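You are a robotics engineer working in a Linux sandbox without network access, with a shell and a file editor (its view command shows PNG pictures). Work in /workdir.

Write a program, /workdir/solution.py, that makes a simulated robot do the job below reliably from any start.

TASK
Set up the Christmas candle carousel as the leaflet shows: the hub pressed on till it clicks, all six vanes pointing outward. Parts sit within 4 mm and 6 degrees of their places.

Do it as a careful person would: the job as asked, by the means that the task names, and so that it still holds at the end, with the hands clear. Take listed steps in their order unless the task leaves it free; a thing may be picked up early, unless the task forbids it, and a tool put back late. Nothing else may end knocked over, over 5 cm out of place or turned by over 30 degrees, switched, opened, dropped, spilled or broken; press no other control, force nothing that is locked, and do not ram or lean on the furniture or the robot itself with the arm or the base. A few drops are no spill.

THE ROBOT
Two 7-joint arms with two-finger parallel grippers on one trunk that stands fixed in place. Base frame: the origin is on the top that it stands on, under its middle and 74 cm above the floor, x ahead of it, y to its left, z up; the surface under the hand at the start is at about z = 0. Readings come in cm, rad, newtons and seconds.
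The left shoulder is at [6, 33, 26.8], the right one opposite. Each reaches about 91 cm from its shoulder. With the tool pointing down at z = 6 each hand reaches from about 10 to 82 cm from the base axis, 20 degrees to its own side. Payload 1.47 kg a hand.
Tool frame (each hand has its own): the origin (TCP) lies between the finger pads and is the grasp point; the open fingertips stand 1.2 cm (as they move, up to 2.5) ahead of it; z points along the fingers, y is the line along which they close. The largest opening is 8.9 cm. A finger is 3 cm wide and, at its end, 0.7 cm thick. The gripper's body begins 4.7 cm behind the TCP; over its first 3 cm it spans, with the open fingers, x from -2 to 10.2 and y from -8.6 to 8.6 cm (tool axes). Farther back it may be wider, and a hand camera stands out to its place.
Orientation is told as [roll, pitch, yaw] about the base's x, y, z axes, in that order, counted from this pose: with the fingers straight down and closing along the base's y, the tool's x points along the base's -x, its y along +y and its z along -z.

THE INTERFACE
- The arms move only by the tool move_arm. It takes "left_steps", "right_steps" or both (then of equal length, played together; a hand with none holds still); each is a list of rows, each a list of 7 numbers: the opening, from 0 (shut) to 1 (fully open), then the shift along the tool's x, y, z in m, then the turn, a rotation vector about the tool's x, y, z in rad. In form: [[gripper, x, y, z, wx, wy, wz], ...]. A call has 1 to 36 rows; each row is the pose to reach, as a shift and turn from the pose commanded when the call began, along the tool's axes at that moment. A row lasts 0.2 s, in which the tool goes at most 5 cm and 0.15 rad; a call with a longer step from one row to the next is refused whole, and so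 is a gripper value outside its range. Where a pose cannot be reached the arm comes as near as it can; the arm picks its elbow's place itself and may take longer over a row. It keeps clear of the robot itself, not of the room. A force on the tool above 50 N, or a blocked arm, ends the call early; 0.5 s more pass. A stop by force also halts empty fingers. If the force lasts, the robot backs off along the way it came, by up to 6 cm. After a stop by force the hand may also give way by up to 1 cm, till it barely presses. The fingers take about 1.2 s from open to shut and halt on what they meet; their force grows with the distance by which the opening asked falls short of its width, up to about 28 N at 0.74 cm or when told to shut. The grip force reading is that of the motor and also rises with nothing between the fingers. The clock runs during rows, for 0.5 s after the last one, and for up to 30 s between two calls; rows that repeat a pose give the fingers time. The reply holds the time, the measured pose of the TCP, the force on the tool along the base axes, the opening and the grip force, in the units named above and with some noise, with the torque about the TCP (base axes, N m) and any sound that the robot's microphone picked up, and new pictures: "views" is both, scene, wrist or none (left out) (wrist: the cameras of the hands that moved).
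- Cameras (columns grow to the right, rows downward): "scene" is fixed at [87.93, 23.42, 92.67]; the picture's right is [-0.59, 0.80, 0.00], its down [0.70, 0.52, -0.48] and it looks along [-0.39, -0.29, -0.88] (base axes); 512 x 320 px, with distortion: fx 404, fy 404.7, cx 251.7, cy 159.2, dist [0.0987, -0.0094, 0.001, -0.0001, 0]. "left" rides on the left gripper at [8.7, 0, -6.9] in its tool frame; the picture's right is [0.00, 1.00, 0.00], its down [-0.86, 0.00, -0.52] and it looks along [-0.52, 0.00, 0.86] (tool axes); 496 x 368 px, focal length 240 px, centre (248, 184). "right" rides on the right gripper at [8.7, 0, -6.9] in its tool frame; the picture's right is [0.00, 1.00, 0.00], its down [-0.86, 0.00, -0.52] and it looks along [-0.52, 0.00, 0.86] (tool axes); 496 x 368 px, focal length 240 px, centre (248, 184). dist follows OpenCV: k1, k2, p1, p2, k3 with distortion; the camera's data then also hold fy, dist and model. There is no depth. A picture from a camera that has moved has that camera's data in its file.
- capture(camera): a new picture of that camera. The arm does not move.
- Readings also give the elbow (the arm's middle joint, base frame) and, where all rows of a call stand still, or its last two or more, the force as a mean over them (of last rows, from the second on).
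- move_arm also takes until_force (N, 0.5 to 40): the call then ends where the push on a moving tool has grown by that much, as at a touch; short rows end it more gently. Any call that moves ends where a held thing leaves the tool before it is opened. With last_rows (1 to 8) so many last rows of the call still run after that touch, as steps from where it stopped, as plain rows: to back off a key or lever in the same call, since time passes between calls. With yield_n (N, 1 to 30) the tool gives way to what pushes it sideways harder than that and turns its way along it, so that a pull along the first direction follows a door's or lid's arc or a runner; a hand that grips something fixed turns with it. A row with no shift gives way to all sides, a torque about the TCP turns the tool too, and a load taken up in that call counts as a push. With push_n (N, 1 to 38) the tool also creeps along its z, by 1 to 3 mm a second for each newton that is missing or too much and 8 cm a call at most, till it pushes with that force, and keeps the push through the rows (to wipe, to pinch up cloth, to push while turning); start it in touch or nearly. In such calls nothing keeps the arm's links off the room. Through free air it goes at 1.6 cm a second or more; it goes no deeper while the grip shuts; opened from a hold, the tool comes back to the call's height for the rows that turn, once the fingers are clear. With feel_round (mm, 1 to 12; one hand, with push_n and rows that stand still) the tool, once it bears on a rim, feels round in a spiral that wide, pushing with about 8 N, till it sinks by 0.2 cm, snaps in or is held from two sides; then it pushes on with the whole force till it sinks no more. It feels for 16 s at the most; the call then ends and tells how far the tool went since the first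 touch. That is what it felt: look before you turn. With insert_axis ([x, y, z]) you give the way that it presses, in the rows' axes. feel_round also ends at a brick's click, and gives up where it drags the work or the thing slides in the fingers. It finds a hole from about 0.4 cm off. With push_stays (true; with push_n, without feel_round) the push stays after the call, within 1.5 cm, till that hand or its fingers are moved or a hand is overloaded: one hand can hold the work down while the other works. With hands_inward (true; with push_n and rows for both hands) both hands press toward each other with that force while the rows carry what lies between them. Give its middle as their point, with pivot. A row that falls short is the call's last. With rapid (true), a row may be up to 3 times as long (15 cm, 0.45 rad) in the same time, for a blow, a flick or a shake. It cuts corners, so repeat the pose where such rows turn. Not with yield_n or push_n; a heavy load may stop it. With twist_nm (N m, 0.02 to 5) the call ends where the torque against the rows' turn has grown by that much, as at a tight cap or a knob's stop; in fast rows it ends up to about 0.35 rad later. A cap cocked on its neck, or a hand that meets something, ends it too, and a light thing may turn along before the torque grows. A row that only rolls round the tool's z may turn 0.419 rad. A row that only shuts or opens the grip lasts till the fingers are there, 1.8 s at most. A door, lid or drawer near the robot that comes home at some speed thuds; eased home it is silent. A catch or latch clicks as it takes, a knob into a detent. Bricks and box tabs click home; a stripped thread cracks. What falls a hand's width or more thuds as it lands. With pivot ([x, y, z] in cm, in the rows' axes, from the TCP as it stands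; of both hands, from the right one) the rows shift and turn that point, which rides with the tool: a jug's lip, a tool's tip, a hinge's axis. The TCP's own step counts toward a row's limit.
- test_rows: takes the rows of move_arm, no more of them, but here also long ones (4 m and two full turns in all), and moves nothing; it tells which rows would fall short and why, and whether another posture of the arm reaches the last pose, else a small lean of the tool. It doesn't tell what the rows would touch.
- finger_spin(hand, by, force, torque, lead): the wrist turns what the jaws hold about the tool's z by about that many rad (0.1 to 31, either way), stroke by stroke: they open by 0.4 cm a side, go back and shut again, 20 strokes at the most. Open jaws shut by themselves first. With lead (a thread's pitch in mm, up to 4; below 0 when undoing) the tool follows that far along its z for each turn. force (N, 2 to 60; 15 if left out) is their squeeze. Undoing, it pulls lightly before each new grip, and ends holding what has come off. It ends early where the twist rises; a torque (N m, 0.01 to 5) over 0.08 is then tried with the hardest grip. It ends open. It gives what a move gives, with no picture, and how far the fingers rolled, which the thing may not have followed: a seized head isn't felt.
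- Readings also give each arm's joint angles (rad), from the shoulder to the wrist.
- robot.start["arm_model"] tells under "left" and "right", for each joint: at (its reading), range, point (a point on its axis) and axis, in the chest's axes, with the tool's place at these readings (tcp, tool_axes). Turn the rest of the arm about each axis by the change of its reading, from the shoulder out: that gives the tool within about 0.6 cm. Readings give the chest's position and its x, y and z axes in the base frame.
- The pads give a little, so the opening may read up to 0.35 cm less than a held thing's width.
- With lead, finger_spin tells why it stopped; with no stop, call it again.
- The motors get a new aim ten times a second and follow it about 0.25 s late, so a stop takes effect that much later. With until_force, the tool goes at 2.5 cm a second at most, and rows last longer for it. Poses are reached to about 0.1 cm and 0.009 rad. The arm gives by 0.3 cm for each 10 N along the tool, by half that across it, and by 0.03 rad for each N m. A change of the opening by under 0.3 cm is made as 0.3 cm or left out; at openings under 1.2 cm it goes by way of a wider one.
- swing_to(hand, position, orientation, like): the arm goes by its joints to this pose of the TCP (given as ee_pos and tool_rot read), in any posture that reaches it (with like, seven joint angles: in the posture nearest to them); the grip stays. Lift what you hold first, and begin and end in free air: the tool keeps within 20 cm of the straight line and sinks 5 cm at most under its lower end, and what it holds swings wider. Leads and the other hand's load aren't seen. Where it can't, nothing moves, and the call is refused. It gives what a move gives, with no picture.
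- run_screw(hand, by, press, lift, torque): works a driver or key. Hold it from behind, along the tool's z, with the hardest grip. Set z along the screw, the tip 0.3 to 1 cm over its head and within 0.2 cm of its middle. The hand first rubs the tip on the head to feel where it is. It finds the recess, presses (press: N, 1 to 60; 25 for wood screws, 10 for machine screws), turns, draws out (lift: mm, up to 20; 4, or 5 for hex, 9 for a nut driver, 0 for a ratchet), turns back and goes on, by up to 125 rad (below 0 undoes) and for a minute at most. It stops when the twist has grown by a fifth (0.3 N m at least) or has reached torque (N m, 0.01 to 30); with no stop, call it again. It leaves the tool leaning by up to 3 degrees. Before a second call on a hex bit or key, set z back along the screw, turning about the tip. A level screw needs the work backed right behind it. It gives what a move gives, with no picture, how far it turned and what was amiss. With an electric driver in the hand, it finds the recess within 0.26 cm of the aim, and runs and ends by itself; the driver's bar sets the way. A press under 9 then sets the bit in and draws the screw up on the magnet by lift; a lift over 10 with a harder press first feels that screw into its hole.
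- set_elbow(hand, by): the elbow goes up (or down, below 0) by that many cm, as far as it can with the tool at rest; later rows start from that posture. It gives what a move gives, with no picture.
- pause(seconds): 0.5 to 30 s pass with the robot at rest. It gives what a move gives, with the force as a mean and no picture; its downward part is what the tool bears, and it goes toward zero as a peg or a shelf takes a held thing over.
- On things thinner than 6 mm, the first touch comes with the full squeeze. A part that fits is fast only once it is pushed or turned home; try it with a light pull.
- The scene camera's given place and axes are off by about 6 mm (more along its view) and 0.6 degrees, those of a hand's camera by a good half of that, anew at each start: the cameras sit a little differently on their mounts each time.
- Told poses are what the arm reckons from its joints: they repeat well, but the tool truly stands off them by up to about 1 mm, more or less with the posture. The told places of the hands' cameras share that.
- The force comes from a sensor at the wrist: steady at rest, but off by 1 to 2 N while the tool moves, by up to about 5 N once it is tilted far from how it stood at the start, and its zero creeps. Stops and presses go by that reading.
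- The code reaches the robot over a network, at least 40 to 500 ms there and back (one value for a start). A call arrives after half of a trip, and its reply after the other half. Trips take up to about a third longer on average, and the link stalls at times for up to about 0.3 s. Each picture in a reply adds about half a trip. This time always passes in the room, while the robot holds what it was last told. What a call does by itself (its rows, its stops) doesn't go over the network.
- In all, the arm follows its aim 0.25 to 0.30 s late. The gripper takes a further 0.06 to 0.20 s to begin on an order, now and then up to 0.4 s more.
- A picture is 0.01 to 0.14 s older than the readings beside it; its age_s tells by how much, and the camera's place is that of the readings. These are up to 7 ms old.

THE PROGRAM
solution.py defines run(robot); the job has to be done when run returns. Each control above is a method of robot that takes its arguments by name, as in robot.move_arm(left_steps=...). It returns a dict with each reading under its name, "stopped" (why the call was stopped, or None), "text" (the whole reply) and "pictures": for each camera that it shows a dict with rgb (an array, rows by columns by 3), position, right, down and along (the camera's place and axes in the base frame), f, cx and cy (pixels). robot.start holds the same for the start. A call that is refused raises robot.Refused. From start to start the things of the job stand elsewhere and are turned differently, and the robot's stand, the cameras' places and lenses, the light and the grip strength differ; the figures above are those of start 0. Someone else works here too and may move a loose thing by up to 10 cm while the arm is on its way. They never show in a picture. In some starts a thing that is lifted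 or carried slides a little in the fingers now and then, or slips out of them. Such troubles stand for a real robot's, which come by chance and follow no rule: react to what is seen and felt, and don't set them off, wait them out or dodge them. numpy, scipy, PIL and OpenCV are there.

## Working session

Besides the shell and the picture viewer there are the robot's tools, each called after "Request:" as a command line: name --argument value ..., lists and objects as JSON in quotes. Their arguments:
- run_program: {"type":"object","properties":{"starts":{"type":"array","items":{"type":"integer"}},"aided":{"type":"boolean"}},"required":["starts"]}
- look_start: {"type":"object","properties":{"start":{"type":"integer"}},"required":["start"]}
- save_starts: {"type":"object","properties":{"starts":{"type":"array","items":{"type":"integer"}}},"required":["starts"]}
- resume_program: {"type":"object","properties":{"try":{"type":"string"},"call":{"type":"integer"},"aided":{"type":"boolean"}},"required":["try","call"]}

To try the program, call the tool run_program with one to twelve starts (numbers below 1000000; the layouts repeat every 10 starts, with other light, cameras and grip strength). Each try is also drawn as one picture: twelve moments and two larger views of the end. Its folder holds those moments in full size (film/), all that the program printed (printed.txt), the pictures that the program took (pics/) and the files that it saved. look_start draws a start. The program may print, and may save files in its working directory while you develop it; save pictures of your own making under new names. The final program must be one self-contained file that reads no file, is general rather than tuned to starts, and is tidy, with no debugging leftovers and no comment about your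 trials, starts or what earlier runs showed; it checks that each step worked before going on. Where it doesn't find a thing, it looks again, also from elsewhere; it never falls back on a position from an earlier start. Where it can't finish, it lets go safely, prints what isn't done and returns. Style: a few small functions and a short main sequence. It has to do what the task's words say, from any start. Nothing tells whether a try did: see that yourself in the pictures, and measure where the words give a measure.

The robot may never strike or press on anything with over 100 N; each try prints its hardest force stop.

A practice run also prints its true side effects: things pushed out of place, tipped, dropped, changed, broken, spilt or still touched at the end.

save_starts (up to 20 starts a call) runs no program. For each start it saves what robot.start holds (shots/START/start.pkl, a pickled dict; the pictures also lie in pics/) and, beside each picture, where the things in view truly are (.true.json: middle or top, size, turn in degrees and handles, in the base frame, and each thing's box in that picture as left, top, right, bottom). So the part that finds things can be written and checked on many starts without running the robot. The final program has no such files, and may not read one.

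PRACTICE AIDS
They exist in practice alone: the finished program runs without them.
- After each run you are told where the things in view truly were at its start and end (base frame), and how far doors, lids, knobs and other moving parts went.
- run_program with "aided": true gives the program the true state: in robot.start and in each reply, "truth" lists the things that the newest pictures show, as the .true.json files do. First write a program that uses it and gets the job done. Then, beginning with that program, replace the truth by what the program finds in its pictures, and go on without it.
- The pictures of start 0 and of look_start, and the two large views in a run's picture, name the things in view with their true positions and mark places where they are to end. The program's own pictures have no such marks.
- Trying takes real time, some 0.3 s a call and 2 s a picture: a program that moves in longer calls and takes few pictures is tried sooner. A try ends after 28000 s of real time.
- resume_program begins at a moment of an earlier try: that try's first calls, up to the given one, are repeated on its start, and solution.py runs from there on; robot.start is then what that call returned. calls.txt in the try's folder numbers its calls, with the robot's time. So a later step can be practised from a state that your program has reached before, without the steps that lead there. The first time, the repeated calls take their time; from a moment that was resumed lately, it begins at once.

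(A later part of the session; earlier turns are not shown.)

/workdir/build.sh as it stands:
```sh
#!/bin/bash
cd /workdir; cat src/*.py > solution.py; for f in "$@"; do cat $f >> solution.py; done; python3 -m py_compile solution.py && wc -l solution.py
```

Request:
run_program --starts '[7100,7211,7322,7433,7544,7655,7766,7877,7988,8099,246813,531979]'

```text
start 7100: the program ran to its end; ended at 852 s after 341 calls; force stops 0; side effects: none; picture: runs/028_start7100/film.png
truly, at the start (base frame, cm): white turntable middle [39.3, 21.7, 10.0], turned 90.0 degrees; wooden fir tree middle [53.8, 4.5, 4.3], turned 90.0 degrees; wooden fir tree middle [53.8, 11.5, 4.3], turned 90.0 degrees; turned pillar middle [36.8, 4.5, 8.7], turned 90.0 degrees; turned pillar middle [36.8, 11.0, 8.7], turned 90.0 degrees; red cross beam middle [60.8, 15.5, 1.7], turned 90.0 degrees; short ivory candle middle [45.3, 3.0, 4.6], turned 90.0 degrees; short ivory candle middle [46.5, 7.5, 4.6], turned 90.0 degrees; short ivory candle middle [45.3, 12.0, 4.6], turned 90.0 degrees; short ivory candle middle [46.5, 16.5, 4.6], turned 90.0 degrees; wooden vane middle [58.3, -35.1, 4.0], turned -90.0 degrees; wooden vane middle [48.3, -35.1, 4.0], turned -90.0 degrees; wooden vane middle [38.3, -35.1, 4.0], turned -90.0 degrees; wooden vane middle [58.3, -48.1, 4.0], turned -90.0 degrees; wooden vane middle [48.3, -48.1, 4.0], turned -90.0 degrees; wooden vane middle [38.3, -48.1, 4.0], turned -90.0 degrees
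truly, at the end (base frame, cm): white turntable middle [46.8, -13.5, 11.9], turned 89.0 degrees; wooden fir tree middle [50.4, -13.6, 8.4], turned 179.0 degrees; wooden fir tree middle [43.3, -13.5, 8.4], turned 180.0 degrees; turned pillar middle [46.8, -21.0, 10.4], turned 60.0 degrees; turned pillar middle [46.8, -6.0, 10.4], turned 120.0 degrees; red cross beam middle [46.8, -13.6, 16.9], turned 90.0 degrees; short ivory candle middle [53.3, -20.0, 6.6], turned 0.0 degrees; short ivory candle middle [53.4, -7.0, 6.6], turned 150.0 degrees; short ivory candle middle [40.3, -20.1, 6.6], turned 60.0 degrees; wooden vane middle [53.6, -9.7, 21.1], turned 29.0 degrees; wooden vane middle [46.9, -5.8, 21.1], turned 89.0 degrees; wooden vane middle [40.2, -9.5, 21.1], turned 149.0 degrees; wooden vane middle [53.5, -17.5, 21.1], turned -31.0 degrees; wooden vane middle [40.1, -17.3, 21.1], turned -151.0 degrees; wooden vane middle [46.8, -21.3, 21.1], turned -91.0 degrees; green vane hub middle [46.8, -13.5, 20.9], turned 29.0 degrees
The hub has clicked.
The carousel is set up.

start 7211: the program ran to its end; ended at 819 s after 313 calls; force stops 0; side effects: none; picture: runs/028_start7211/film.png
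truly, at the start (base frame, cm): white turntable middle [44.3, 21.7, 10.0], turned 90.0 degrees; wooden fir tree middle [58.8, 4.5, 4.3], turned 90.0 degrees; wooden fir tree middle [58.8, 11.5, 4.3], turned 90.0 degrees; turned pillar middle [41.8, 4.5, 8.7], turned 90.0 degrees; turned pillar middle [41.8, 11.0, 8.7], turned 90.0 degrees; red cross beam middle [65.8, 15.5, 1.7], turned 90.0 degrees; short ivory candle middle [50.3, 3.0, 4.6], turned 90.0 degrees; short ivory candle middle [51.5, 7.5, 4.6], turned 90.0 degrees; short ivory candle middle [50.3, 12.0, 4.6], turned 90.0 degrees; short ivory candle middle [51.5, 16.5, 4.6], turned 90.0 degrees; wooden vane middle [63.3, -35.1, 4.0], turned -90.0 degrees; wooden vane middle [53.3, -35.1, 4.0], turned -90.0 degrees; wooden vane middle [43.3, -35.1, 4.0], turned -90.0 degrees; wooden vane middle [63.3, -48.1, 4.0], turned -90.0 degrees; wooden vane middle [53.3, -48.1, 4.0], turned -90.0 degrees; wooden vane middle [43.3, -48.1, 4.0], turned -90.0 degrees
truly, at the end (base frame, cm): white turntable middle [51.8, -13.5, 11.9], turned 91.0 degrees; wooden fir tree middle [55.4, -13.5, 8.4], turned 180.0 degrees; wooden fir tree middle [48.2, -13.5, 8.4], turned 180.0 degrees; turned pillar middle [51.8, -21.0, 10.4], turned 60.0 degrees; turned pillar middle [51.8, -6.0, 10.4], turned 90.0 degrees; red cross beam middle [51.8, -13.5, 16.9], turned 90.0 degrees; short ivory candle middle [58.3, -20.0, 6.6], turned -1.0 degrees; short ivory candle middle [58.4, -7.0, 6.6], turned 121.0 degrees; short ivory candle middle [45.3, -6.9, 6.6], turned 59.0 degrees; short ivory candle middle [45.3, -19.9, 6.6], turned 60.0 degrees; wooden vane middle [58.4, -9.4, 21.1], turned 32.0 degrees; wooden vane middle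 [51.6, -5.7, 21.1], turned 92.0 degrees; wooden vane middle [45.0, -9.8, 21.1], turned 152.0 degrees; wooden vane middle [58.6, -17.2, 21.1], turned -28.0 degrees; wooden vane middle [45.2, -17.5, 21.1], turned -148.0 degrees; wooden vane middle [52.0, -21.2, 21.1], turned -88.0 degrees
The hub has clicked.
The carousel is set up.

start 7322: the program ran to its end; ended at 862 s after 321 calls; force stops 0; side effects: none; picture: runs/028_start7322/film.png
truly, at the start (base frame, cm): white turntable middle [39.3, 21.7, 10.0], turned 90.0 degrees; wooden fir tree middle [53.8, 4.5, 4.3], turned 90.0 degrees; wooden fir tree middle [53.8, 11.5, 4.3], turned 90.0 degrees; turned pillar middle [36.8, 4.5, 8.7], turned 90.0 degrees; turned pillar middle [36.8, 11.0, 8.7], turned 90.0 degrees; red cross beam middle [60.8, 15.5, 1.7], turned 90.0 degrees; short ivory candle middle [45.3, 3.0, 4.6], turned 90.0 degrees; short ivory candle middle [46.5, 7.5, 4.6], turned 90.0 degrees; short ivory candle middle [45.3, 12.0, 4.6], turned 90.0 degrees; short ivory candle middle [46.5, 16.5, 4.6], turned 90.0 degrees; wooden vane middle [58.3, -35.1, 4.0], turned -90.0 degrees; wooden vane middle [48.3, -35.1, 4.0], turned -90.0 degrees; wooden vane middle [38.3, -35.1, 4.0], turned -90.0 degrees; wooden vane middle [58.3, -48.1, 4.0], turned -90.0 degrees; wooden vane middle [48.3, -48.1, 4.0], turned -90.0 degrees; wooden vane middle [38.3, -48.1, 4.0], turned -90.0 degrees
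truly, at the end (base frame, cm): white turntable middle [46.9, -13.5, 11.9], turned 93.0 degrees; wooden fir tree middle [50.4, -13.3, 8.4], turned 148.0 degrees; wooden fir tree middle [43.3, -13.6, 8.4], turned -178.0 degrees; turned pillar middle [46.8, -21.0, 10.4], turned 30.0 degrees; turned pillar middle [46.8, -6.0, 10.4], turned 120.0 degrees; red cross beam middle [46.9, -13.5, 16.9], turned 90.0 degrees; short ivory candle middle [53.4, -20.0, 6.6], turned 0.0 degrees; short ivory candle middle [53.4, -7.0, 6.6], turned 150.0 degrees; short ivory candle middle [40.3, -7.1, 6.6], turned 60.0 degrees; short ivory candle middle [40.3, -20.1, 6.6], turned 60.0 degrees; wooden vane middle [53.6, -9.7, 21.1], turned 29.0 degrees; wooden vane middle [47.0, -5.8, 21.1], turned 89.0 degrees; wooden vane middle [40.2, -9.6, 21.1], turned 149.0 degrees; wooden vane middle [53.5, -17.5, 21.1], turned -31.0 degrees; wooden vane middle [40.1, -17.3, 21.1], turned -151.0 degrees; wooden vane middle [46.8, -21.3, 21.1], turned -91.0 degrees
Trying again: the fingers missed the tree
The hub has clicked.
The carousel is set up.

start 7433: the program ran to its end; ended at 941 s after 445 calls; force stops 0; side effects: none; picture: runs/028_start7433/film.png
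truly, at the start (base frame, cm): white turntable middle [39.3, 21.7, 10.0], turned 90.0 degrees; wooden fir tree middle [53.8, 4.5, 4.3], turned 90.0 degrees; wooden fir tree middle [53.8, 11.5, 4.3], turned 90.0 degrees; turned pillar middle [36.8, 4.5, 8.7], turned 90.0 degrees; turned pillar middle [36.8, 11.0, 8.7], turned 90.0 degrees; red cross beam middle [60.8, 15.5, 1.7], turned 90.0 degrees; short ivory candle middle [45.3, 3.0, 4.6], turned 90.0 degrees; short ivory candle middle [46.5, 7.5, 4.6], turned 90.0 degrees; short ivory candle middle [45.3, 12.0, 4.6], turned 90.0 degrees; short ivory candle middle [46.5, 16.5, 4.6], turned 90.0 degrees; wooden vane middle [58.3, -35.1, 4.0], turned -90.0 degrees; wooden vane middle [48.3, -35.1, 4.0], turned -90.0 degrees; wooden vane middle [38.3, -35.1, 4.0], turned -90.0 degrees; wooden vane middle [58.3, -48.1, 4.0], turned -90.0 degrees; wooden vane middle [48.3, -48.1, 4.0], turned -90.0 degrees; wooden vane middle [38.3, -48.1, 4.0], turned -90.0 degrees
truly, at the end (base frame, cm): white turntable middle [46.7, -13.6, 11.9], turned 91.0 degrees; wooden fir tree middle [50.3, -13.5, 8.4], turned -178.0 degrees; wooden fir tree middle [43.2, -13.6, 8.4], turned 167.0 degrees; turned pillar middle [46.7, -21.1, 10.4], turned 60.0 degrees; turned pillar middle [46.8, -6.1, 10.4], turned 120.0 degrees; red cross beam middle [46.8, -13.6, 16.9], turned 90.0 degrees; short ivory candle middle [53.2, -20.1, 6.6], turned 0.0 degrees; short ivory candle middle [53.3, -7.1, 6.6], turned 150.0 degrees; short ivory candle middle [40.3, -7.1, 6.6], turned 60.0 degrees; short ivory candle middle [40.2, -20.1, 6.6], turned 58.0 degrees; wooden vane middle [53.5, -9.7, 21.1], turned 30.0 degrees; wooden vane middle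 [48.2, -0.7, 3.6], turned -52.0 degrees; wooden vane middle [40.0, -9.7, 21.1], turned 150.0 degrees; wooden vane middle [53.4, -17.5, 21.1], turned -30.0 degrees; wooden vane middle [40.0, -17.4, 21.1], turned -150.0 degrees; wooden vane middle [46.7, -21.3, 21.1], turned -90.0 degrees
The hub has clicked.
Trying again: the vane does not go in
The carousel is set up.

start 7544: the program ran to its end; ended at 736 s after 308 calls; force stops 0; side effects: none; picture: runs/028_start7544/film.png
truly, at the start (base frame, cm): white turntable middle [39.3, 21.7, 10.0], turned 90.0 degrees; wooden fir tree middle [53.8, 4.5, 4.3], turned 90.0 degrees; wooden fir tree middle [53.8, 11.5, 4.3], turned 90.0 degrees; turned pillar middle [36.8, 4.5, 8.7], turned 90.0 degrees; turned pillar middle [36.8, 11.0, 8.7], turned 90.0 degrees; red cross beam middle [60.8, 15.5, 1.7], turned 90.0 degrees; short ivory candle middle [45.3, 3.0, 4.6], turned 90.0 degrees; short ivory candle middle [46.5, 7.5, 4.6], turned 90.0 degrees; short ivory candle middle [45.3, 12.0, 4.6], turned 90.0 degrees; short ivory candle middle [46.5, 16.5, 4.6], turned 90.0 degrees; wooden vane middle [58.3, -35.1, 4.0], turned -90.0 degrees; wooden vane middle [48.3, -35.1, 4.0], turned -90.0 degrees; wooden vane middle [38.3, -35.1, 4.0], turned -90.0 degrees; wooden vane middle [58.3, -48.1, 4.0], turned -90.0 degrees; wooden vane middle [48.3, -48.1, 4.0], turned -90.0 degrees; wooden vane middle [38.3, -48.1, 4.0], turned -90.0 degrees
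truly, at the end (base frame, cm): white turntable middle [46.8, -13.5, 11.9], turned 91.0 degrees; wooden fir tree middle [50.4, -13.4, 8.4], turned -179.0 degrees; wooden fir tree middle [43.2, -13.6, 8.4], turned -180.0 degrees; turned pillar middle [46.8, -21.0, 10.4], turned 60.0 degrees; turned pillar middle [46.8, -6.0, 10.4], turned 90.0 degrees; red cross beam middle [46.8, -13.5, 16.9], turned 90.0 degrees; short ivory candle middle [53.3, -20.0, 6.6], turned -1.0 degrees; short ivory candle middle [53.3, -7.0, 6.6], turned 150.0 degrees; short ivory candle middle [40.3, -20.0, 6.6], turned 60.0 degrees; wooden vane middle [53.4, -9.5, 21.1], turned 31.0 degrees; wooden vane middle [46.7, -5.8, 21.1], turned 91.0 degrees; wooden vane middle [40.1, -9.7, 21.1], turned 151.0 degrees; wooden vane middle [53.6, -17.3, 21.1], turned -29.0 degrees; wooden vane middle [40.2, -17.5, 21.1], turned -149.0 degrees; wooden vane middle [46.9, -21.3, 21.1], turned -89.0 degrees; green vane hub middle [46.8, -13.5, 20.9], turned 31.0 degrees
The hub has clicked.
The carousel is set up.

start 7655: the program ran to its end; ended at 776 s after 306 calls; force stops 0; side effects: none; picture: runs/028_start7655/film.png
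truly, at the start (base frame, cm): white turntable middle [39.3, 21.7, 10.0], turned 90.0 degrees; wooden fir tree middle [53.8, 4.5, 4.3], turned 90.0 degrees; wooden fir tree middle [53.8, 11.5, 4.3], turned 90.0 degrees; turned pillar middle [36.8, 4.5, 8.7], turned 90.0 degrees; turned pillar middle [36.8, 11.0, 8.7], turned 90.0 degrees; red cross beam middle [60.8, 15.5, 1.7], turned 90.0 degrees; short ivory candle middle [45.3, 3.0, 4.6], turned 90.0 degrees; short ivory candle middle [46.5, 7.5, 4.6], turned 90.0 degrees; short ivory candle middle [45.3, 12.0, 4.6], turned 90.0 degrees; short ivory candle middle [46.5, 16.5, 4.6], turned 90.0 degrees; wooden vane middle [58.3, -35.1, 4.0], turned -90.0 degrees; wooden vane middle [48.3, -35.1, 4.0], turned -90.0 degrees; wooden vane middle [38.3, -35.1, 4.0], turned -90.0 degrees; wooden vane middle [58.3, -48.1, 4.0], turned -90.0 degrees; wooden vane middle [48.3, -48.1, 4.0], turned -90.0 degrees; wooden vane middle [38.3, -48.1, 4.0], turned -90.0 degrees
truly, at the end (base frame, cm): white turntable middle [46.8, -13.5, 11.9], turned 91.0 degrees; wooden fir tree middle [50.4, -13.5, 8.4], turned -179.0 degrees; wooden fir tree middle [43.2, -13.6, 8.4], turned 180.0 degrees; turned pillar middle [46.8, -21.0, 10.4], turned 60.0 degrees; turned pillar middle [46.8, -6.0, 10.4], turned 90.0 degrees; red cross beam middle [46.8, -13.5, 16.9], turned 90.0 degrees; short ivory candle middle [53.3, -20.0, 6.6], turned 0.0 degrees; short ivory candle middle [53.3, -7.0, 6.6], turned 150.0 degrees; short ivory candle middle [40.3, -20.1, 6.6], turned 58.0 degrees; wooden vane middle [53.6, -9.7, 21.1], turned 29.0 degrees; wooden vane middle [47.0, -5.8, 21.1], turned 89.0 degrees; wooden vane middle [40.2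, -9.5, 21.1], turned 149.0 degrees; wooden vane middle [53.5, -17.5, 21.1], turned -31.0 degrees; wooden vane middle [40.1, -17.3, 21.1], turned -151.0 degrees; wooden vane middle [46.7, -21.3, 21.1], turned -91.0 degrees; green vane hub middle [46.8, -13.5, 20.9], turned 29.0 degrees
The hub has clicked.
The carousel is set up.

start 7766: the program ran to its end; ended at 822 s after 323 calls; force stops 0; side effects: none; picture: runs/028_start7766/film.png
truly, at the start (base frame, cm): white turntable middle [39.3, 21.7, 10.0], turned 90.0 degrees; wooden fir tree middle [53.8, 4.5, 4.3], turned 90.0 degrees; wooden fir tree middle [53.8, 11.5, 4.3], turned 90.0 degrees; turned pillar middle [36.8, 4.5, 8.7], turned 90.0 degrees; turned pillar middle [36.8, 11.0, 8.7], turned 90.0 degrees; red cross beam middle [60.8, 15.5, 1.7], turned 90.0 degrees; short ivory candle middle [45.3, 3.0, 4.6], turned 90.0 degrees; short ivory candle middle [46.5, 7.5, 4.6], turned 90.0 degrees; short ivory candle middle [45.3, 12.0, 4.6], turned 90.0 degrees; short ivory candle middle [46.5, 16.5, 4.6], turned 90.0 degrees; wooden vane middle [58.3, -35.1, 4.0], turned -90.0 degrees; wooden vane middle [48.3, -35.1, 4.0], turned -90.0 degrees; wooden vane middle [38.3, -35.1, 4.0], turned -90.0 degrees; wooden vane middle [58.3, -48.1, 4.0], turned -90.0 degrees; wooden vane middle [48.3, -48.1, 4.0], turned -90.0 degrees; wooden vane middle [38.3, -48.1, 4.0], turned -90.0 degrees
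truly, at the end (base frame, cm): white turntable middle [46.9, -13.5, 11.9], turned 92.0 degrees; wooden fir tree middle [50.4, -13.4, 8.4], turned -179.0 degrees; wooden fir tree middle [43.3, -13.6, 8.4], turned -179.0 degrees; turned pillar middle [46.8, -21.0, 10.4], turned 29.0 degrees; turned pillar middle [46.9, -6.0, 10.4], turned 120.0 degrees; red cross beam middle [46.9, -13.5, 16.9], turned 90.0 degrees; short ivory candle middle [53.4, -20.0, 6.6], turned 0.0 degrees; short ivory candle middle [53.4, -7.1, 6.6], turned 149.0 degrees; short ivory candle middle [40.4, -20.0, 6.6], turned 60.0 degrees; wooden vane middle [53.5, -9.5, 21.1], turned 31.0 degrees; wooden vane middle [46.8, -5.8, 21.1], turned 91.0 degrees; wooden vane middle [40.1, -9.7, 21.1], turned 151.0 degrees; wooden vane middle [53.7, -17.3, 21.1], turned -29.0 degrees; wooden vane middle [40.2, -17.5, 21.1], turned -149.0 degrees; wooden vane middle [47.0, -21.3, 21.1], turned -89.0 degrees; green vane hub middle [46.9, -13.5, 20.9], turned 31.0 degrees
The hub has clicked.
The carousel is set up.

start 7877: the program ran to its end; ended at 788 s after 308 calls; force stops 0; side effects: none; picture: runs/028_start7877/film.png
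truly, at the start (base frame, cm): white turntable middle [39.3, 21.7, 10.0], turned 90.0 degrees; wooden fir tree middle [53.8, 4.5, 4.3], turned 90.0 degrees; wooden fir tree middle [53.8, 11.5, 4.3], turned 90.0 degrees; turned pillar middle [36.8, 4.5, 8.7], turned 90.0 degrees; turned pillar middle [36.8, 11.0, 8.7], turned 90.0 degrees; red cross beam middle [60.8, 15.5, 1.7], turned 90.0 degrees; short ivory candle middle [45.3, 3.0, 4.6], turned 90.0 degrees; short ivory candle middle [46.5, 7.5, 4.6], turned 90.0 degrees; short ivory candle middle [45.3, 12.0, 4.6], turned 90.0 degrees; short ivory candle middle [46.5, 16.5, 4.6], turned 90.0 degrees; wooden vane middle [58.3, -35.1, 4.0], turned -90.0 degrees; wooden vane middle [48.3, -35.1, 4.0], turned -90.0 degrees; wooden vane middle [38.3, -35.1, 4.0], turned -90.0 degrees; wooden vane middle [58.3, -48.1, 4.0], turned -90.0 degrees; wooden vane middle [48.3, -48.1, 4.0], turned -90.0 degrees; wooden vane middle [38.3, -48.1, 4.0], turned -90.0 degrees
truly, at the end (base frame, cm): white turntable middle [46.8, -13.5, 11.9], turned 92.0 degrees; wooden fir tree middle [50.3, -13.4, 8.4], turned -179.0 degrees; wooden fir tree middle [43.2, -13.6, 8.4], turned -179.0 degrees; turned pillar middle [46.7, -21.0, 10.4], turned -31.0 degrees; turned pillar middle [46.8, -6.0, 10.4], turned 120.0 degrees; red cross beam middle [46.8, -13.5, 16.9], turned 90.0 degrees; short ivory candle middle [53.2, -20.0, 6.6], turned 0.0 degrees; short ivory candle middle [53.3, -7.0, 6.6], turned 149.0 degrees; short ivory candle middle [40.2, -20.0, 6.6], turned 60.0 degrees; wooden vane middle [53.3, -9.4, 21.1], turned 32.0 degrees; wooden vane middle [46.5, -5.8, 21.1], turned 92.0 degrees; wooden vane middle [39.9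, -9.9, 21.1], turned 152.0 degrees; wooden vane middle [53.5, -17.3, 21.2], turned -30.0 degrees; wooden vane middle [40.2, -17.6, 21.1], turned -148.0 degrees; wooden vane middle [47.0, -21.3, 21.1], turned -88.0 degrees; green vane hub middle [46.8, -13.5, 20.9], turned 32.0 degrees
The hub has clicked.
The carousel is set up.

start 7988: the program ran to its end; ended at 751 s after 305 calls; force stops 0; side effects: none; picture: runs/028_start7988/film.png
truly, at the start (base frame, cm): white turntable middle [39.3, 21.7, 10.0], turned 90.0 degrees; wooden fir tree middle [53.8, 4.5, 4.3], turned 90.0 degrees; wooden fir tree middle [53.8, 11.5, 4.3], turned 90.0 degrees; turned pillar middle [36.8, 4.5, 8.7], turned 90.0 degrees; turned pillar middle [36.8, 11.0, 8.7], turned 90.0 degrees; red cross beam middle [60.8, 15.5, 1.7], turned 90.0 degrees; short ivory candle middle [45.3, 3.0, 4.6], turned 90.0 degrees; short ivory candle middle [46.5, 7.5, 4.6], turned 90.0 degrees; short ivory candle middle [45.3, 12.0, 4.6], turned 90.0 degrees; short ivory candle middle [46.5, 16.5, 4.6], turned 90.0 degrees; wooden vane middle [58.3, -35.1, 4.0], turned -90.0 degrees; wooden vane middle [48.3, -35.1, 4.0], turned -90.0 degrees; wooden vane middle [38.3, -35.1, 4.0], turned -90.0 degrees; wooden vane middle [58.3, -48.1, 4.0], turned -90.0 degrees; wooden vane middle [48.3, -48.1, 4.0], turned -90.0 degrees; wooden vane middle [38.3, -48.1, 4.0], turned -90.0 degrees
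truly, at the end (base frame, cm): white turntable middle [46.8, -13.5, 11.9], turned 91.0 degrees; wooden fir tree middle [50.4, -13.4, 8.4], turned -180.0 degrees; wooden fir tree middle [43.3, -13.6, 8.4], turned 180.0 degrees; turned pillar middle [46.8, -21.0, 10.4], turned 30.0 degrees; turned pillar middle [46.8, -6.0, 10.4], turned 120.0 degrees; red cross beam middle [46.8, -13.5, 16.9], turned 90.0 degrees; short ivory candle middle [53.3, -20.0, 6.6], turned 0.0 degrees; short ivory candle middle [53.3, -7.1, 6.6], turned 148.0 degrees; short ivory candle middle [40.3, -7.0, 6.6], turned 60.0 degrees; short ivory candle middle [40.3, -20.0, 6.6], turned 60.0 degrees; wooden vane middle [53.5, -9.6, 21.1], turned 30.0 degrees; wooden vane middle [46.8, -5.8, 21.1], turned 90.0 degrees; wooden vane middle [40.1, -9.6, 21.1], turned 150.0 degrees; wooden vane middle [53.5, -17.4, 21.1], turned -30.0 degrees; wooden vane middle [40.1, -17.4, 21.1], turned -150.0 degrees; wooden vane middle [46.9, -21.3, 21.1], turned -90.0 degrees
The hub has clicked.
The carousel is set up.

start 8099: the program ran to its end; ended at 776 s after 310 calls; force stops 0; side effects: none; picture: runs/028_start8099/film.png
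truly, at the start (base frame, cm): white turntable middle [44.3, 21.7, 10.0], turned 90.0 degrees; wooden fir tree middle [58.8, 4.5, 4.3], turned 90.0 degrees; wooden fir tree middle [58.8, 11.5, 4.3], turned 90.0 degrees; turned pillar middle [41.8, 4.5, 8.7], turned 90.0 degrees; turned pillar middle [41.8, 11.0, 8.7], turned 90.0 degrees; red cross beam middle [65.8, 15.5, 1.7], turned 90.0 degrees; short ivory candle middle [50.3, 3.0, 4.6], turned 90.0 degrees; short ivory candle middle [51.5, 7.5, 4.6], turned 90.0 degrees; short ivory candle middle [50.3, 12.0, 4.6], turned 90.0 degrees; short ivory candle middle [51.5, 16.5, 4.6], turned 90.0 degrees; wooden vane middle [63.3, -35.1, 4.0], turned -90.0 degrees; wooden vane middle [53.3, -35.1, 4.0], turned -90.0 degrees; wooden vane middle [43.3, -35.1, 4.0], turned -90.0 degrees; wooden vane middle [63.3, -48.1, 4.0], turned -90.0 degrees; wooden vane middle [53.3, -48.1, 4.0], turned -90.0 degrees; wooden vane middle [43.3, -48.1, 4.0], turned -90.0 degrees
truly, at the end (base frame, cm): white turntable middle [51.8, -13.5, 11.9], turned 90.0 degrees; wooden fir tree middle [55.4, -13.5, 8.4], turned 179.0 degrees; wooden fir tree middle [48.3, -13.5, 8.4], turned 180.0 degrees; turned pillar middle [51.8, -21.0, 10.4], turned 60.0 degrees; turned pillar middle [51.8, -6.0, 10.4], turned 120.0 degrees; red cross beam middle [51.8, -13.5, 16.9], turned 90.0 degrees; short ivory candle middle [58.3, -20.1, 6.6], turned 0.0 degrees; short ivory candle middle [58.4, -7.1, 6.6], turned 120.0 degrees; short ivory candle middle [45.3, -20.0, 6.6], turned 58.0 degrees; wooden vane middle [58.5, -9.6, 21.1], turned 30.0 degrees; wooden vane middle [51.8, -5.8, 21.1], turned 90.0 degrees; wooden vane middle [45.1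, -9.7, 21.1], turned 150.0 degrees; wooden vane middle [58.5, -17.4, 21.1], turned -30.0 degrees; wooden vane middle [45.1, -17.5, 21.1], turned -150.0 degrees; wooden vane middle [51.9, -21.3, 21.1], turned -90.0 degrees; green vane hub middle [51.8, -13.5, 20.9], turned 30.0 degrees
The hub has clicked.
The carousel is set up.

start 246813: the program ran to its end; ended at 747 s after 305 calls; force stops 0; side effects: none; picture: runs/028_start246813/film.png
truly, at the start (base frame, cm): white turntable middle [39.3, 21.7, 10.0], turned 90.0 degrees; wooden fir tree middle [53.8, 4.5, 4.3], turned 90.0 degrees; wooden fir tree middle [53.8, 11.5, 4.3], turned 90.0 degrees; turned pillar middle [36.8, 4.5, 8.7], turned 90.0 degrees; turned pillar middle [36.8, 11.0, 8.7], turned 90.0 degrees; red cross beam middle [60.8, 15.5, 1.7], turned 90.0 degrees; short ivory candle middle [45.3, 3.0, 4.6], turned 90.0 degrees; short ivory candle middle [46.5, 7.5, 4.6], turned 90.0 degrees; short ivory candle middle [45.3, 12.0, 4.6], turned 90.0 degrees; short ivory candle middle [46.5, 16.5, 4.6], turned 90.0 degrees; wooden vane middle [58.3, -35.1, 4.0], turned -90.0 degrees; wooden vane middle [48.3, -35.1, 4.0], turned -90.0 degrees; wooden vane middle [38.3, -35.1, 4.0], turned -90.0 degrees; wooden vane middle [58.3, -48.1, 4.0], turned -90.0 degrees; wooden vane middle [48.3, -48.1, 4.0], turned -90.0 degrees; wooden vane middle [38.3, -48.1, 4.0], turned -90.0 degrees
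truly, at the end (base frame, cm): white turntable middle [46.8, -13.5, 11.9], turned 92.0 degrees; wooden fir tree middle [50.3, -13.5, 8.4], turned -178.0 degrees; wooden fir tree middle [43.2, -13.6, 8.4], turned -179.0 degrees; turned pillar middle [46.7, -21.0, 10.4], turned 60.0 degrees; turned pillar middle [46.8, -6.0, 10.4], turned 119.0 degrees; red cross beam middle [46.7, -13.5, 16.9], turned 90.0 degrees; short ivory candle middle [53.2, -20.0, 6.6], turned -1.0 degrees; short ivory candle middle [53.3, -7.0, 6.6], turned 150.0 degrees; short ivory candle middle [40.3, -7.0, 6.6], turned 59.0 degrees; short ivory candle middle [40.2, -20.0, 6.6], turned 60.0 degrees; wooden vane middle [53.5, -9.7, 21.1], turned 30.0 degrees; wooden vane middle [46.8, -5.8, 21.1], turned 90.0 degrees; wooden vane middle [40.1, -9.6, 21.1], turned 150.0 degrees; wooden vane middle [53.5, -17.4, 21.1], turned -30.0 degrees; wooden vane middle [40.0, -17.4, 21.1], turned -150.0 degrees; wooden vane middle [46.8, -21.3, 21.1], turned -90.0 degrees
The hub has clicked.
The carousel is set up.

start 531979: the program ran to its end; ended at 873 s after 323 calls; force stops 0; side effects: none; picture: runs/028_start531979/film.png
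truly, at the start (base frame, cm): white turntable middle [44.3, 21.7, 10.0], turned 90.0 degrees; wooden fir tree middle [58.8, 4.5, 4.3], turned 90.0 degrees; wooden fir tree middle [58.8, 11.5, 4.3], turned 90.0 degrees; turned pillar middle [41.8, 4.5, 8.7], turned 90.0 degrees; turned pillar middle [41.8, 11.0, 8.7], turned 90.0 degrees; red cross beam middle [65.8, 15.5, 1.7], turned 90.0 degrees; short ivory candle middle [50.3, 3.0, 4.6], turned 90.0 degrees; short ivory candle middle [51.5, 7.5, 4.6], turned 90.0 degrees; short ivory candle middle [50.3, 12.0, 4.6], turned 90.0 degrees; short ivory candle middle [51.5, 16.5, 4.6], turned 90.0 degrees; wooden vane middle [63.3, -35.1, 4.0], turned -90.0 degrees; wooden vane middle [53.3, -35.1, 4.0], turned -90.0 degrees; wooden vane middle [43.3, -35.1, 4.0], turned -90.0 degrees; wooden vane middle [63.3, -48.1, 4.0], turned -90.0 degrees; wooden vane middle [53.3, -48.1, 4.0], turned -90.0 degrees; wooden vane middle [43.3, -48.1, 4.0], turned -90.0 degrees
truly, at the end (base frame, cm): white turntable middle [51.8, -13.5, 11.9], turned 91.0 degrees; wooden fir tree middle [55.4, -13.5, 8.4], turned -180.0 degrees; wooden fir tree middle [48.3, -13.5, 8.4], turned -180.0 degrees; turned pillar middle [51.8, -21.0, 10.4], turned 33.0 degrees; turned pillar middle [51.8, -6.0, 10.4], turned 120.0 degrees; red cross beam middle [51.8, -13.5, 16.9], turned 90.0 degrees; short ivory candle middle [58.4, -20.0, 6.6], turned 0.0 degrees; short ivory candle middle [58.3, -7.0, 6.6], turned 120.0 degrees; short ivory candle middle [45.4, -20.0, 6.6], turned 60.0 degrees; wooden vane middle [58.4, -9.5, 21.1], turned 31.0 degrees; wooden vane middle [51.7, -5.8, 21.1], turned 91.0 degrees; wooden vane middle [45.0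, -9.8, 21.1], turned 151.0 degrees; wooden vane middle [58.6, -17.2, 21.1], turned -29.0 degrees; wooden vane middle [45.2, -17.6, 21.1], turned -149.0 degrees; wooden vane middle [52.0, -21.3, 21.1], turned -89.0 degrees; green vane hub middle [51.8, -13.5, 20.9], turned 31.0 degrees
The hub has clicked.
The carousel is set up.
```

View /workdir/runs/028_start7433/film.png

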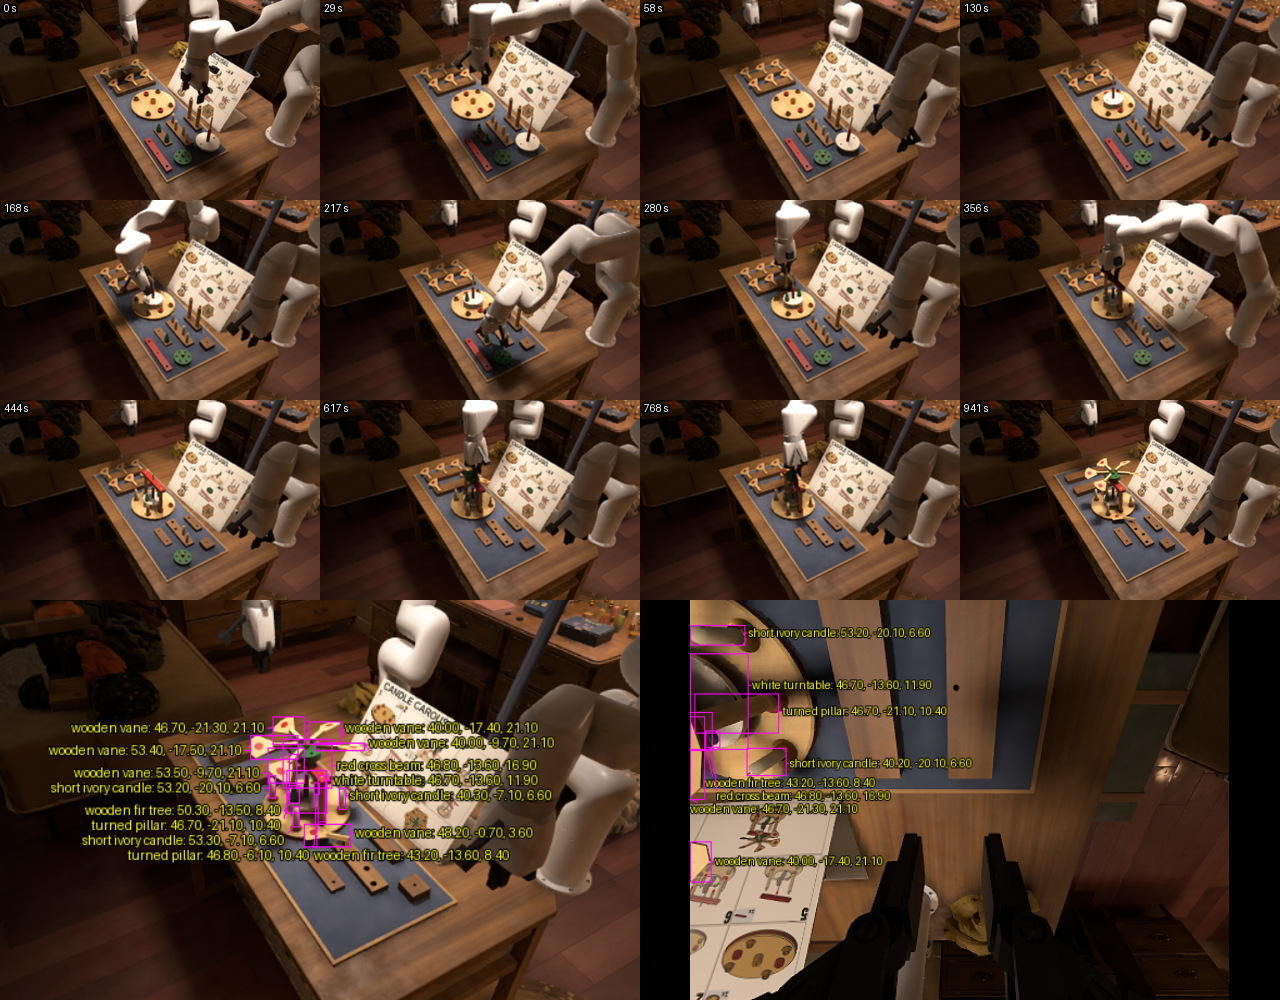

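```bash
cd /workdir && ls runs/028_start7433 && wc -l runs/028_start7433/calls.txt && sed -n '235,450p' runs/028_start7433/calls.txt | cut -c1-130; ls runs/028_start7433/pics | grep png | tail -62 | tr '\n' ' '
```

```text
calls.txt
film
film.png
pics
printed.txt
solution.py
445 runs/028_start7433/calls.txt
235 557.8 s move_arm
236 562.0 s move_arm
237 564.4 s move_arm
238 566.8 s move_arm
239 569.4 s move_arm
240 576.2 s move_arm
241 580.0 s move_arm
242 581.0 s move_arm
243 581.1 s capture
244 582.7 s move_arm
245 585.3 s move_arm
246 586.9 s move_arm
247 589.1 s move_arm
248 593.9 s move_arm
249 596.5 s move_arm
250 596.6 s capture
251 599.5 s move_arm
252 600.5 s move_arm
253 601.5 s move_arm
254 603.4 s move_arm
255 604.4 s move_arm
256 606.2 s move_arm
257 606.3 s capture
258 609.2 s move_arm
259 611.1 s move_arm
260 612.1 s move_arm
261 613.9 s move_arm
262 614.0 s capture
263 616.6 s move_arm
264 618.6 s move_arm
265 619.6 s move_arm
266 621.4 s move_arm
267 621.4 s capture
268 624.1 s move_arm
269 626.2 s move_arm
270 627.2 s move_arm
271 629.0 s move_arm
272 629.0 s capture
273 631.9 s move_arm
274 635.1 s move_arm
275 636.1 s move_arm
276 638.0 s move_arm
277 638.0 s capture
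278 640.7 s move_arm
279 642.4 s move_arm
280 643.4 s move_arm
281 645.2 s move_arm
282 645.3 s capture
283 648.0 s move_arm
284 651.2 s move_arm
285 652.2 s move_arm
286 654.0 s move_arm
287 654.1 s capture
288 657.1 s move_arm
289 658.9 s move_arm
290 659.9 s move_arm
291 661.7 s move_arm
292 661.7 s capture
293 664.6 s move_arm
294 665.6 s move_arm
295 666.6 s move_arm
296 668.4 s move_arm
297 669.4 s move_arm
298 671.2 s move_arm
299 671.3 s capture
300 674.0 s move_arm
301 675.0 s move_arm
302 676.0 s move_arm
303 678.0 s move_arm
304 679.0 s move_arm
305 680.0 s move_arm
306 684.8 s move_arm
307 687.0 s move_arm
308 689.2 s move_arm
309 690.4 s move_arm
310 693.3 s move_arm
311 694.3 s move_arm
312 695.3 s move_arm
313 698.0 s move_arm
314 699.0 s move_arm
315 700.0 s move_arm
316 701.5 s move_arm
317 702.5 s move_arm
318 703.5 s move_arm
319 704.8 s move_arm
320 705.8 s move_arm
321 706.8 s move_arm
322 708.3 s move_arm
323 709.3 s move_arm
324 710.3 s move_arm
325 713.2 s move_arm
326 714.2 s move_arm
327 715.2 s move_arm
328 716.7 s move_arm
329 717.7 s move_arm
330 718.7 s move_arm
331 720.2 s move_arm
332 721.2 s move_arm
333 722.2 s move_arm
334 723.6 s move_arm
335 724.6 s move_arm
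336 726.7 s move_arm
337 728.1 s move_arm
338 730.1 s move_arm
339 733.9 s move_arm
340 733.9 s capture
341 736.0 s move_arm
342 736.0 s capture
343 738.1 s move_arm
344 738.2 s capture
345 742.5 s move_arm
346 743.5 s move_arm
347 743.6 s capture
348 745.5 s move_arm
349 747.9 s move_arm
350 749.5 s move_arm
351 751.5 s move_arm
352 756.3 s move_arm
353 758.7 s move_arm
354 758.7 s capture
355 761.4 s move_arm
356 767.5 s move_arm
357 769.5 s move_arm
358 770.9 s move_arm
359 773.1 s move_arm
360 773.2 s capture
361 776.7 s move_arm
362 778.7 s move_arm
363 778.7 s capture
364 780.4 s move_arm
365 782.8 s move_arm
366 784.4 s move_arm
367 786.5 s move_arm
368 791.4 s move_arm
369 792.4 s move_arm
370 792.4 s capture
371 794.3 s move_arm
372 799.5 s move_arm
373 801.5 s move_arm
374 802.9 s move_arm
375 804.9 s move_arm
376 804.9 s capture
377 806.1 s swing_to
378 809.7 s move_arm
379 811.1 s move_arm
380 811.1 s capture
381 813.0 s move_arm
382 815.4 s move_arm
383 817.0 s move_arm
384 819.0 s move_arm
385 823.8 s move_arm
386 823.9 s capture
387 826.8 s move_arm
388 832.0 s move_arm
389 834.1 s move_arm
390 835.5 s move_arm
391 837.7 s move_arm
392 837.7 s capture
393 838.9 s swing_to
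394 843.3 s move_arm
395 844.3 s move_arm
396 844.3 s capture
397 846.2 s move_arm
398 848.6 s move_arm
399 850.1 s move_arm
400 852.4 s move_arm
401 856.6 s move_arm
402 857.6 s move_arm
403 857.6 s capture
404 859.6 s move_arm
405 864.6 s move_arm
406 866.6 s move_arm
407 868.1 s move_arm
408 870.3 s move_arm
409 870.3 s capture
410 871.6 s swing_to
411 875.6 s move_arm
412 876.6 s move_arm
413 876.7 s capture
414 878.3 s move_arm
415 880.7 s move_arm
416 882.3 s move_arm
417 884.5 s move_arm
418 885.5 s set_elbow
419 889.8 s move_arm
420 890.8 s move_arm
421 890.8 s capture
422 892.9 s move_arm
423 898.2 s move_arm
424 900.2 s move_arm
425 901.6 s move_arm
426 903.6 s move_arm
427 903.7 s capture
428 907.8 s move_arm
429 909.0 s move_arm
430 909.0 s capture
431 910.9 s move_arm
432 913.3 s move_arm
433 914.9 s move_arm
434 917.1 s move_arm
435 918.1 s set_elbow
436 922.4 s move_arm
437 923.4 s move_arm
438 923.4 s capture
439 925.4 s move_arm
440 930.6 s move_arm
441 932.0 s move_arm
442 934.2 s move_arm
443 934.2 s capture
444 935.3 s swing_to
445 940.7 s move_arm
100_right.png 106_left.png 116_left.png 122_left.png 128_right.png 136_right.png 141_right.png 144_right.png 151_right.png 157_right.png 162_left.png 169_left.png 176_left.png 181_right.png 188_right.png 194_right.png 197_right.png 205_right.png 210_right.png 215_left.png 222_left.png 228_left.png 230_left.png 237_left.png 244_left.png 250_left.png 255_left.png 259_left.png 265_left.png 270_left.png 281_right.png 289_right.png 296_right.png 301_right.png 307_right.png 312_right.png 317_right.png 322_right.png 328_right.png 333_right.png 340_right.png 383_right.png 385_right.png 387_right.png 390_right.png 397_right.png 404_right.png 407_right.png 414_right.png 420_right.png 425_right.png 431_right.png 437_right.png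 441_right.png 449_right.png 455_right.png 459_right.png 467_right.png 474_right.png 477_right.png 485_right.png 490_right.png 
```

```bash
cd /workdir && python3 - <<'EOF'
from PIL import Image, ImageDraw
import glob
def sheet(names,out,cols=3,s=1.0):
    ims=[Image.open(f'runs/028_start7433/pics/{n}_right.png').convert('RGB') for n in names]
    w,h=ims[0].size; w=int(w*s);h=int(h*s)
    rows=(len(ims)+cols-1)//cols
    S=Image.new('RGB',(w*cols,h*rows))
    for i,(im,n) in enumerate(zip(ims,names)):
        im=im.resize((w,h),Image.LANCZOS); ImageDraw.Draw(im).text((5,5),str(n),fill=(255,255,0))
        S.paste(im,((i%cols)*w,(i//cols)*h))
    S.save(out)
sheet([281,289,296,301,307,340,383,385,390],'v/f1.png')
sheet([397,404,407,414,420,425,437,455,490],'v/f2.png')
EOF
cat runs/028_start7433/pics/289_right.json | head -c 900
```

```text
{"position": [40.27, -3.22, 35.04], "right": [1.0, -0.007, 0.0054], "down": [-0.0089, -0.8476, 0.5305], "along": [0.0008, -0.5305, -0.8477], "f": 239.5, "cx": 248.0, "cy": 184.0, "age_s": 0.039}
```

View /workdir/v/f1.png

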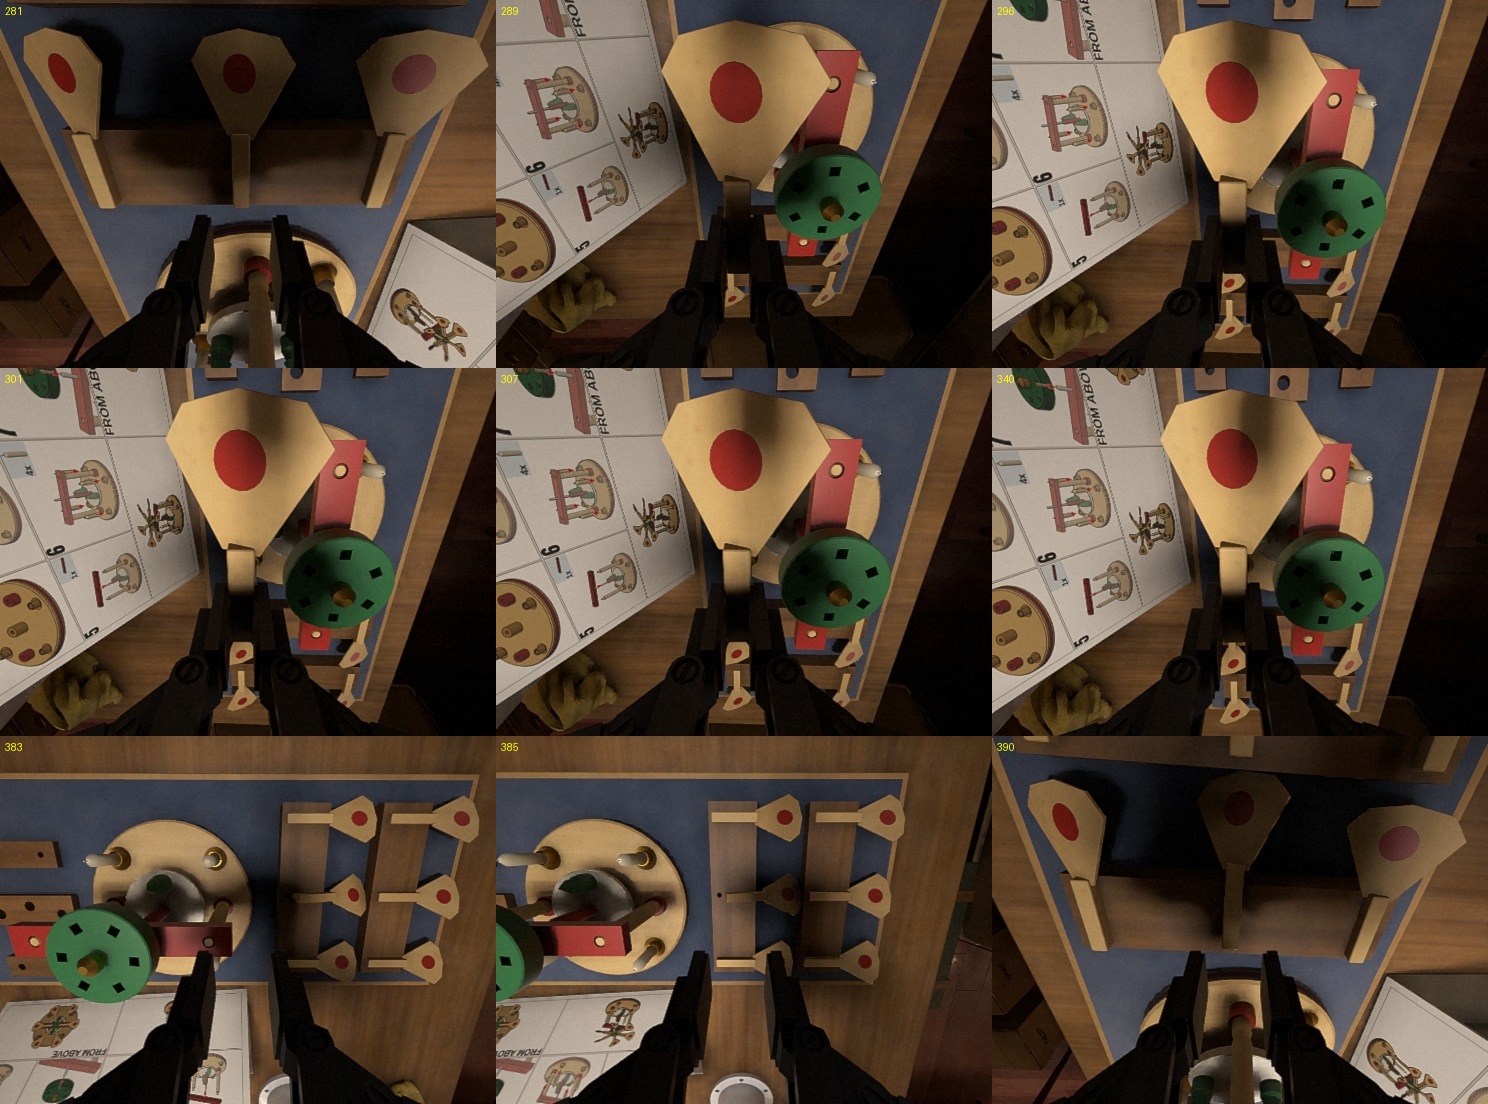

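View /workdir/v/f2.png

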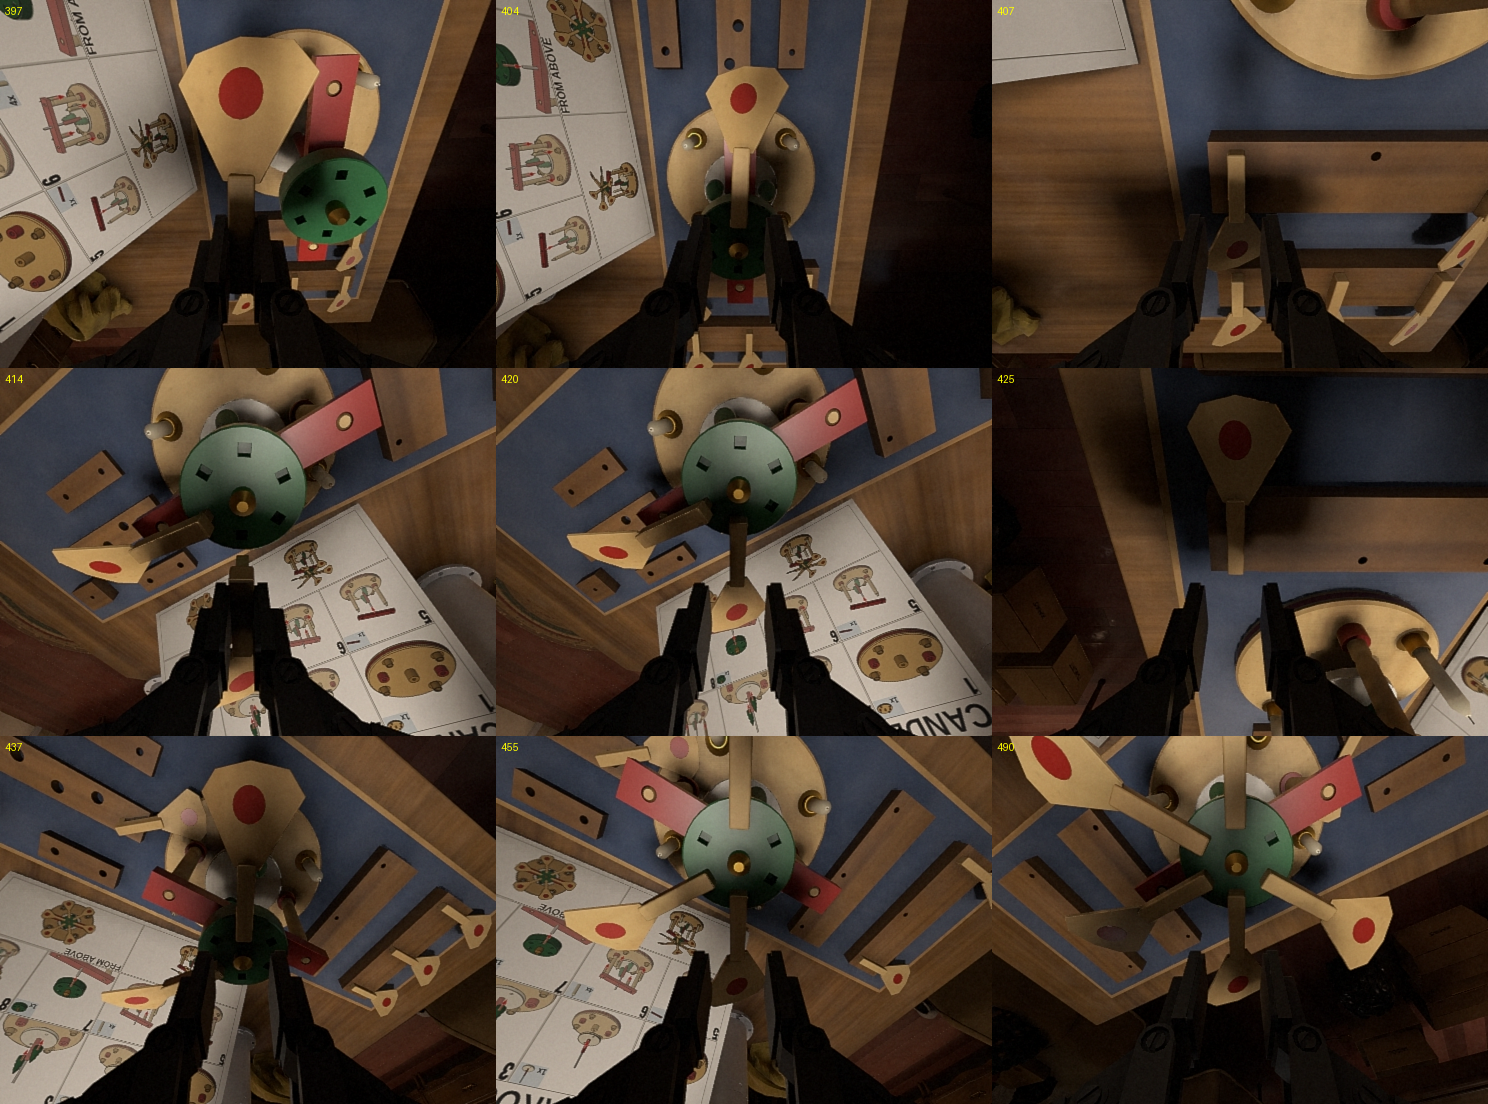

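```bash
cd /workdir && python3 - <<'EOF'
from PIL import Image, ImageDraw
import numpy as np
def crop(n,box,s,g=0.6):
    im=Image.open(f'runs/028_start7433/pics/{n}_right.png').convert('RGB').crop(box)
    a=(np.asarray(im)/255.)**g*255
    im=Image.fromarray(a.astype('uint8')).resize((int(im.width*s),int(im.height*s)),Image.LANCZOS)
    ImageDraw.Draw(im).text((5,5),str(n),fill=(255,255,0)); return im
ims=[crop(404,(150,50,350,290),2.4),crop(414,(40,30,320,270),2.4),crop(420,(40,30,320,270),2.4),crop(431,(60,0,440,300),1.9),crop(397,(150,20,400,290),2.1),crop(289,(150,20,400,290),2.1)]
W=max(sum(i.width for i in ims[:3]),sum(i.width for i in ims[3:]))
S=Image.new('RGB',(W,1160))
for r in (0,1):
    x=0
    for i in ims[3*r:3*r+3]:
        S.paste(i,(x,580*r)); x+=i.width
S.save('v/f3.png')
EOF
./build.sh devhook.py
```

```text
1231 solution.py
```

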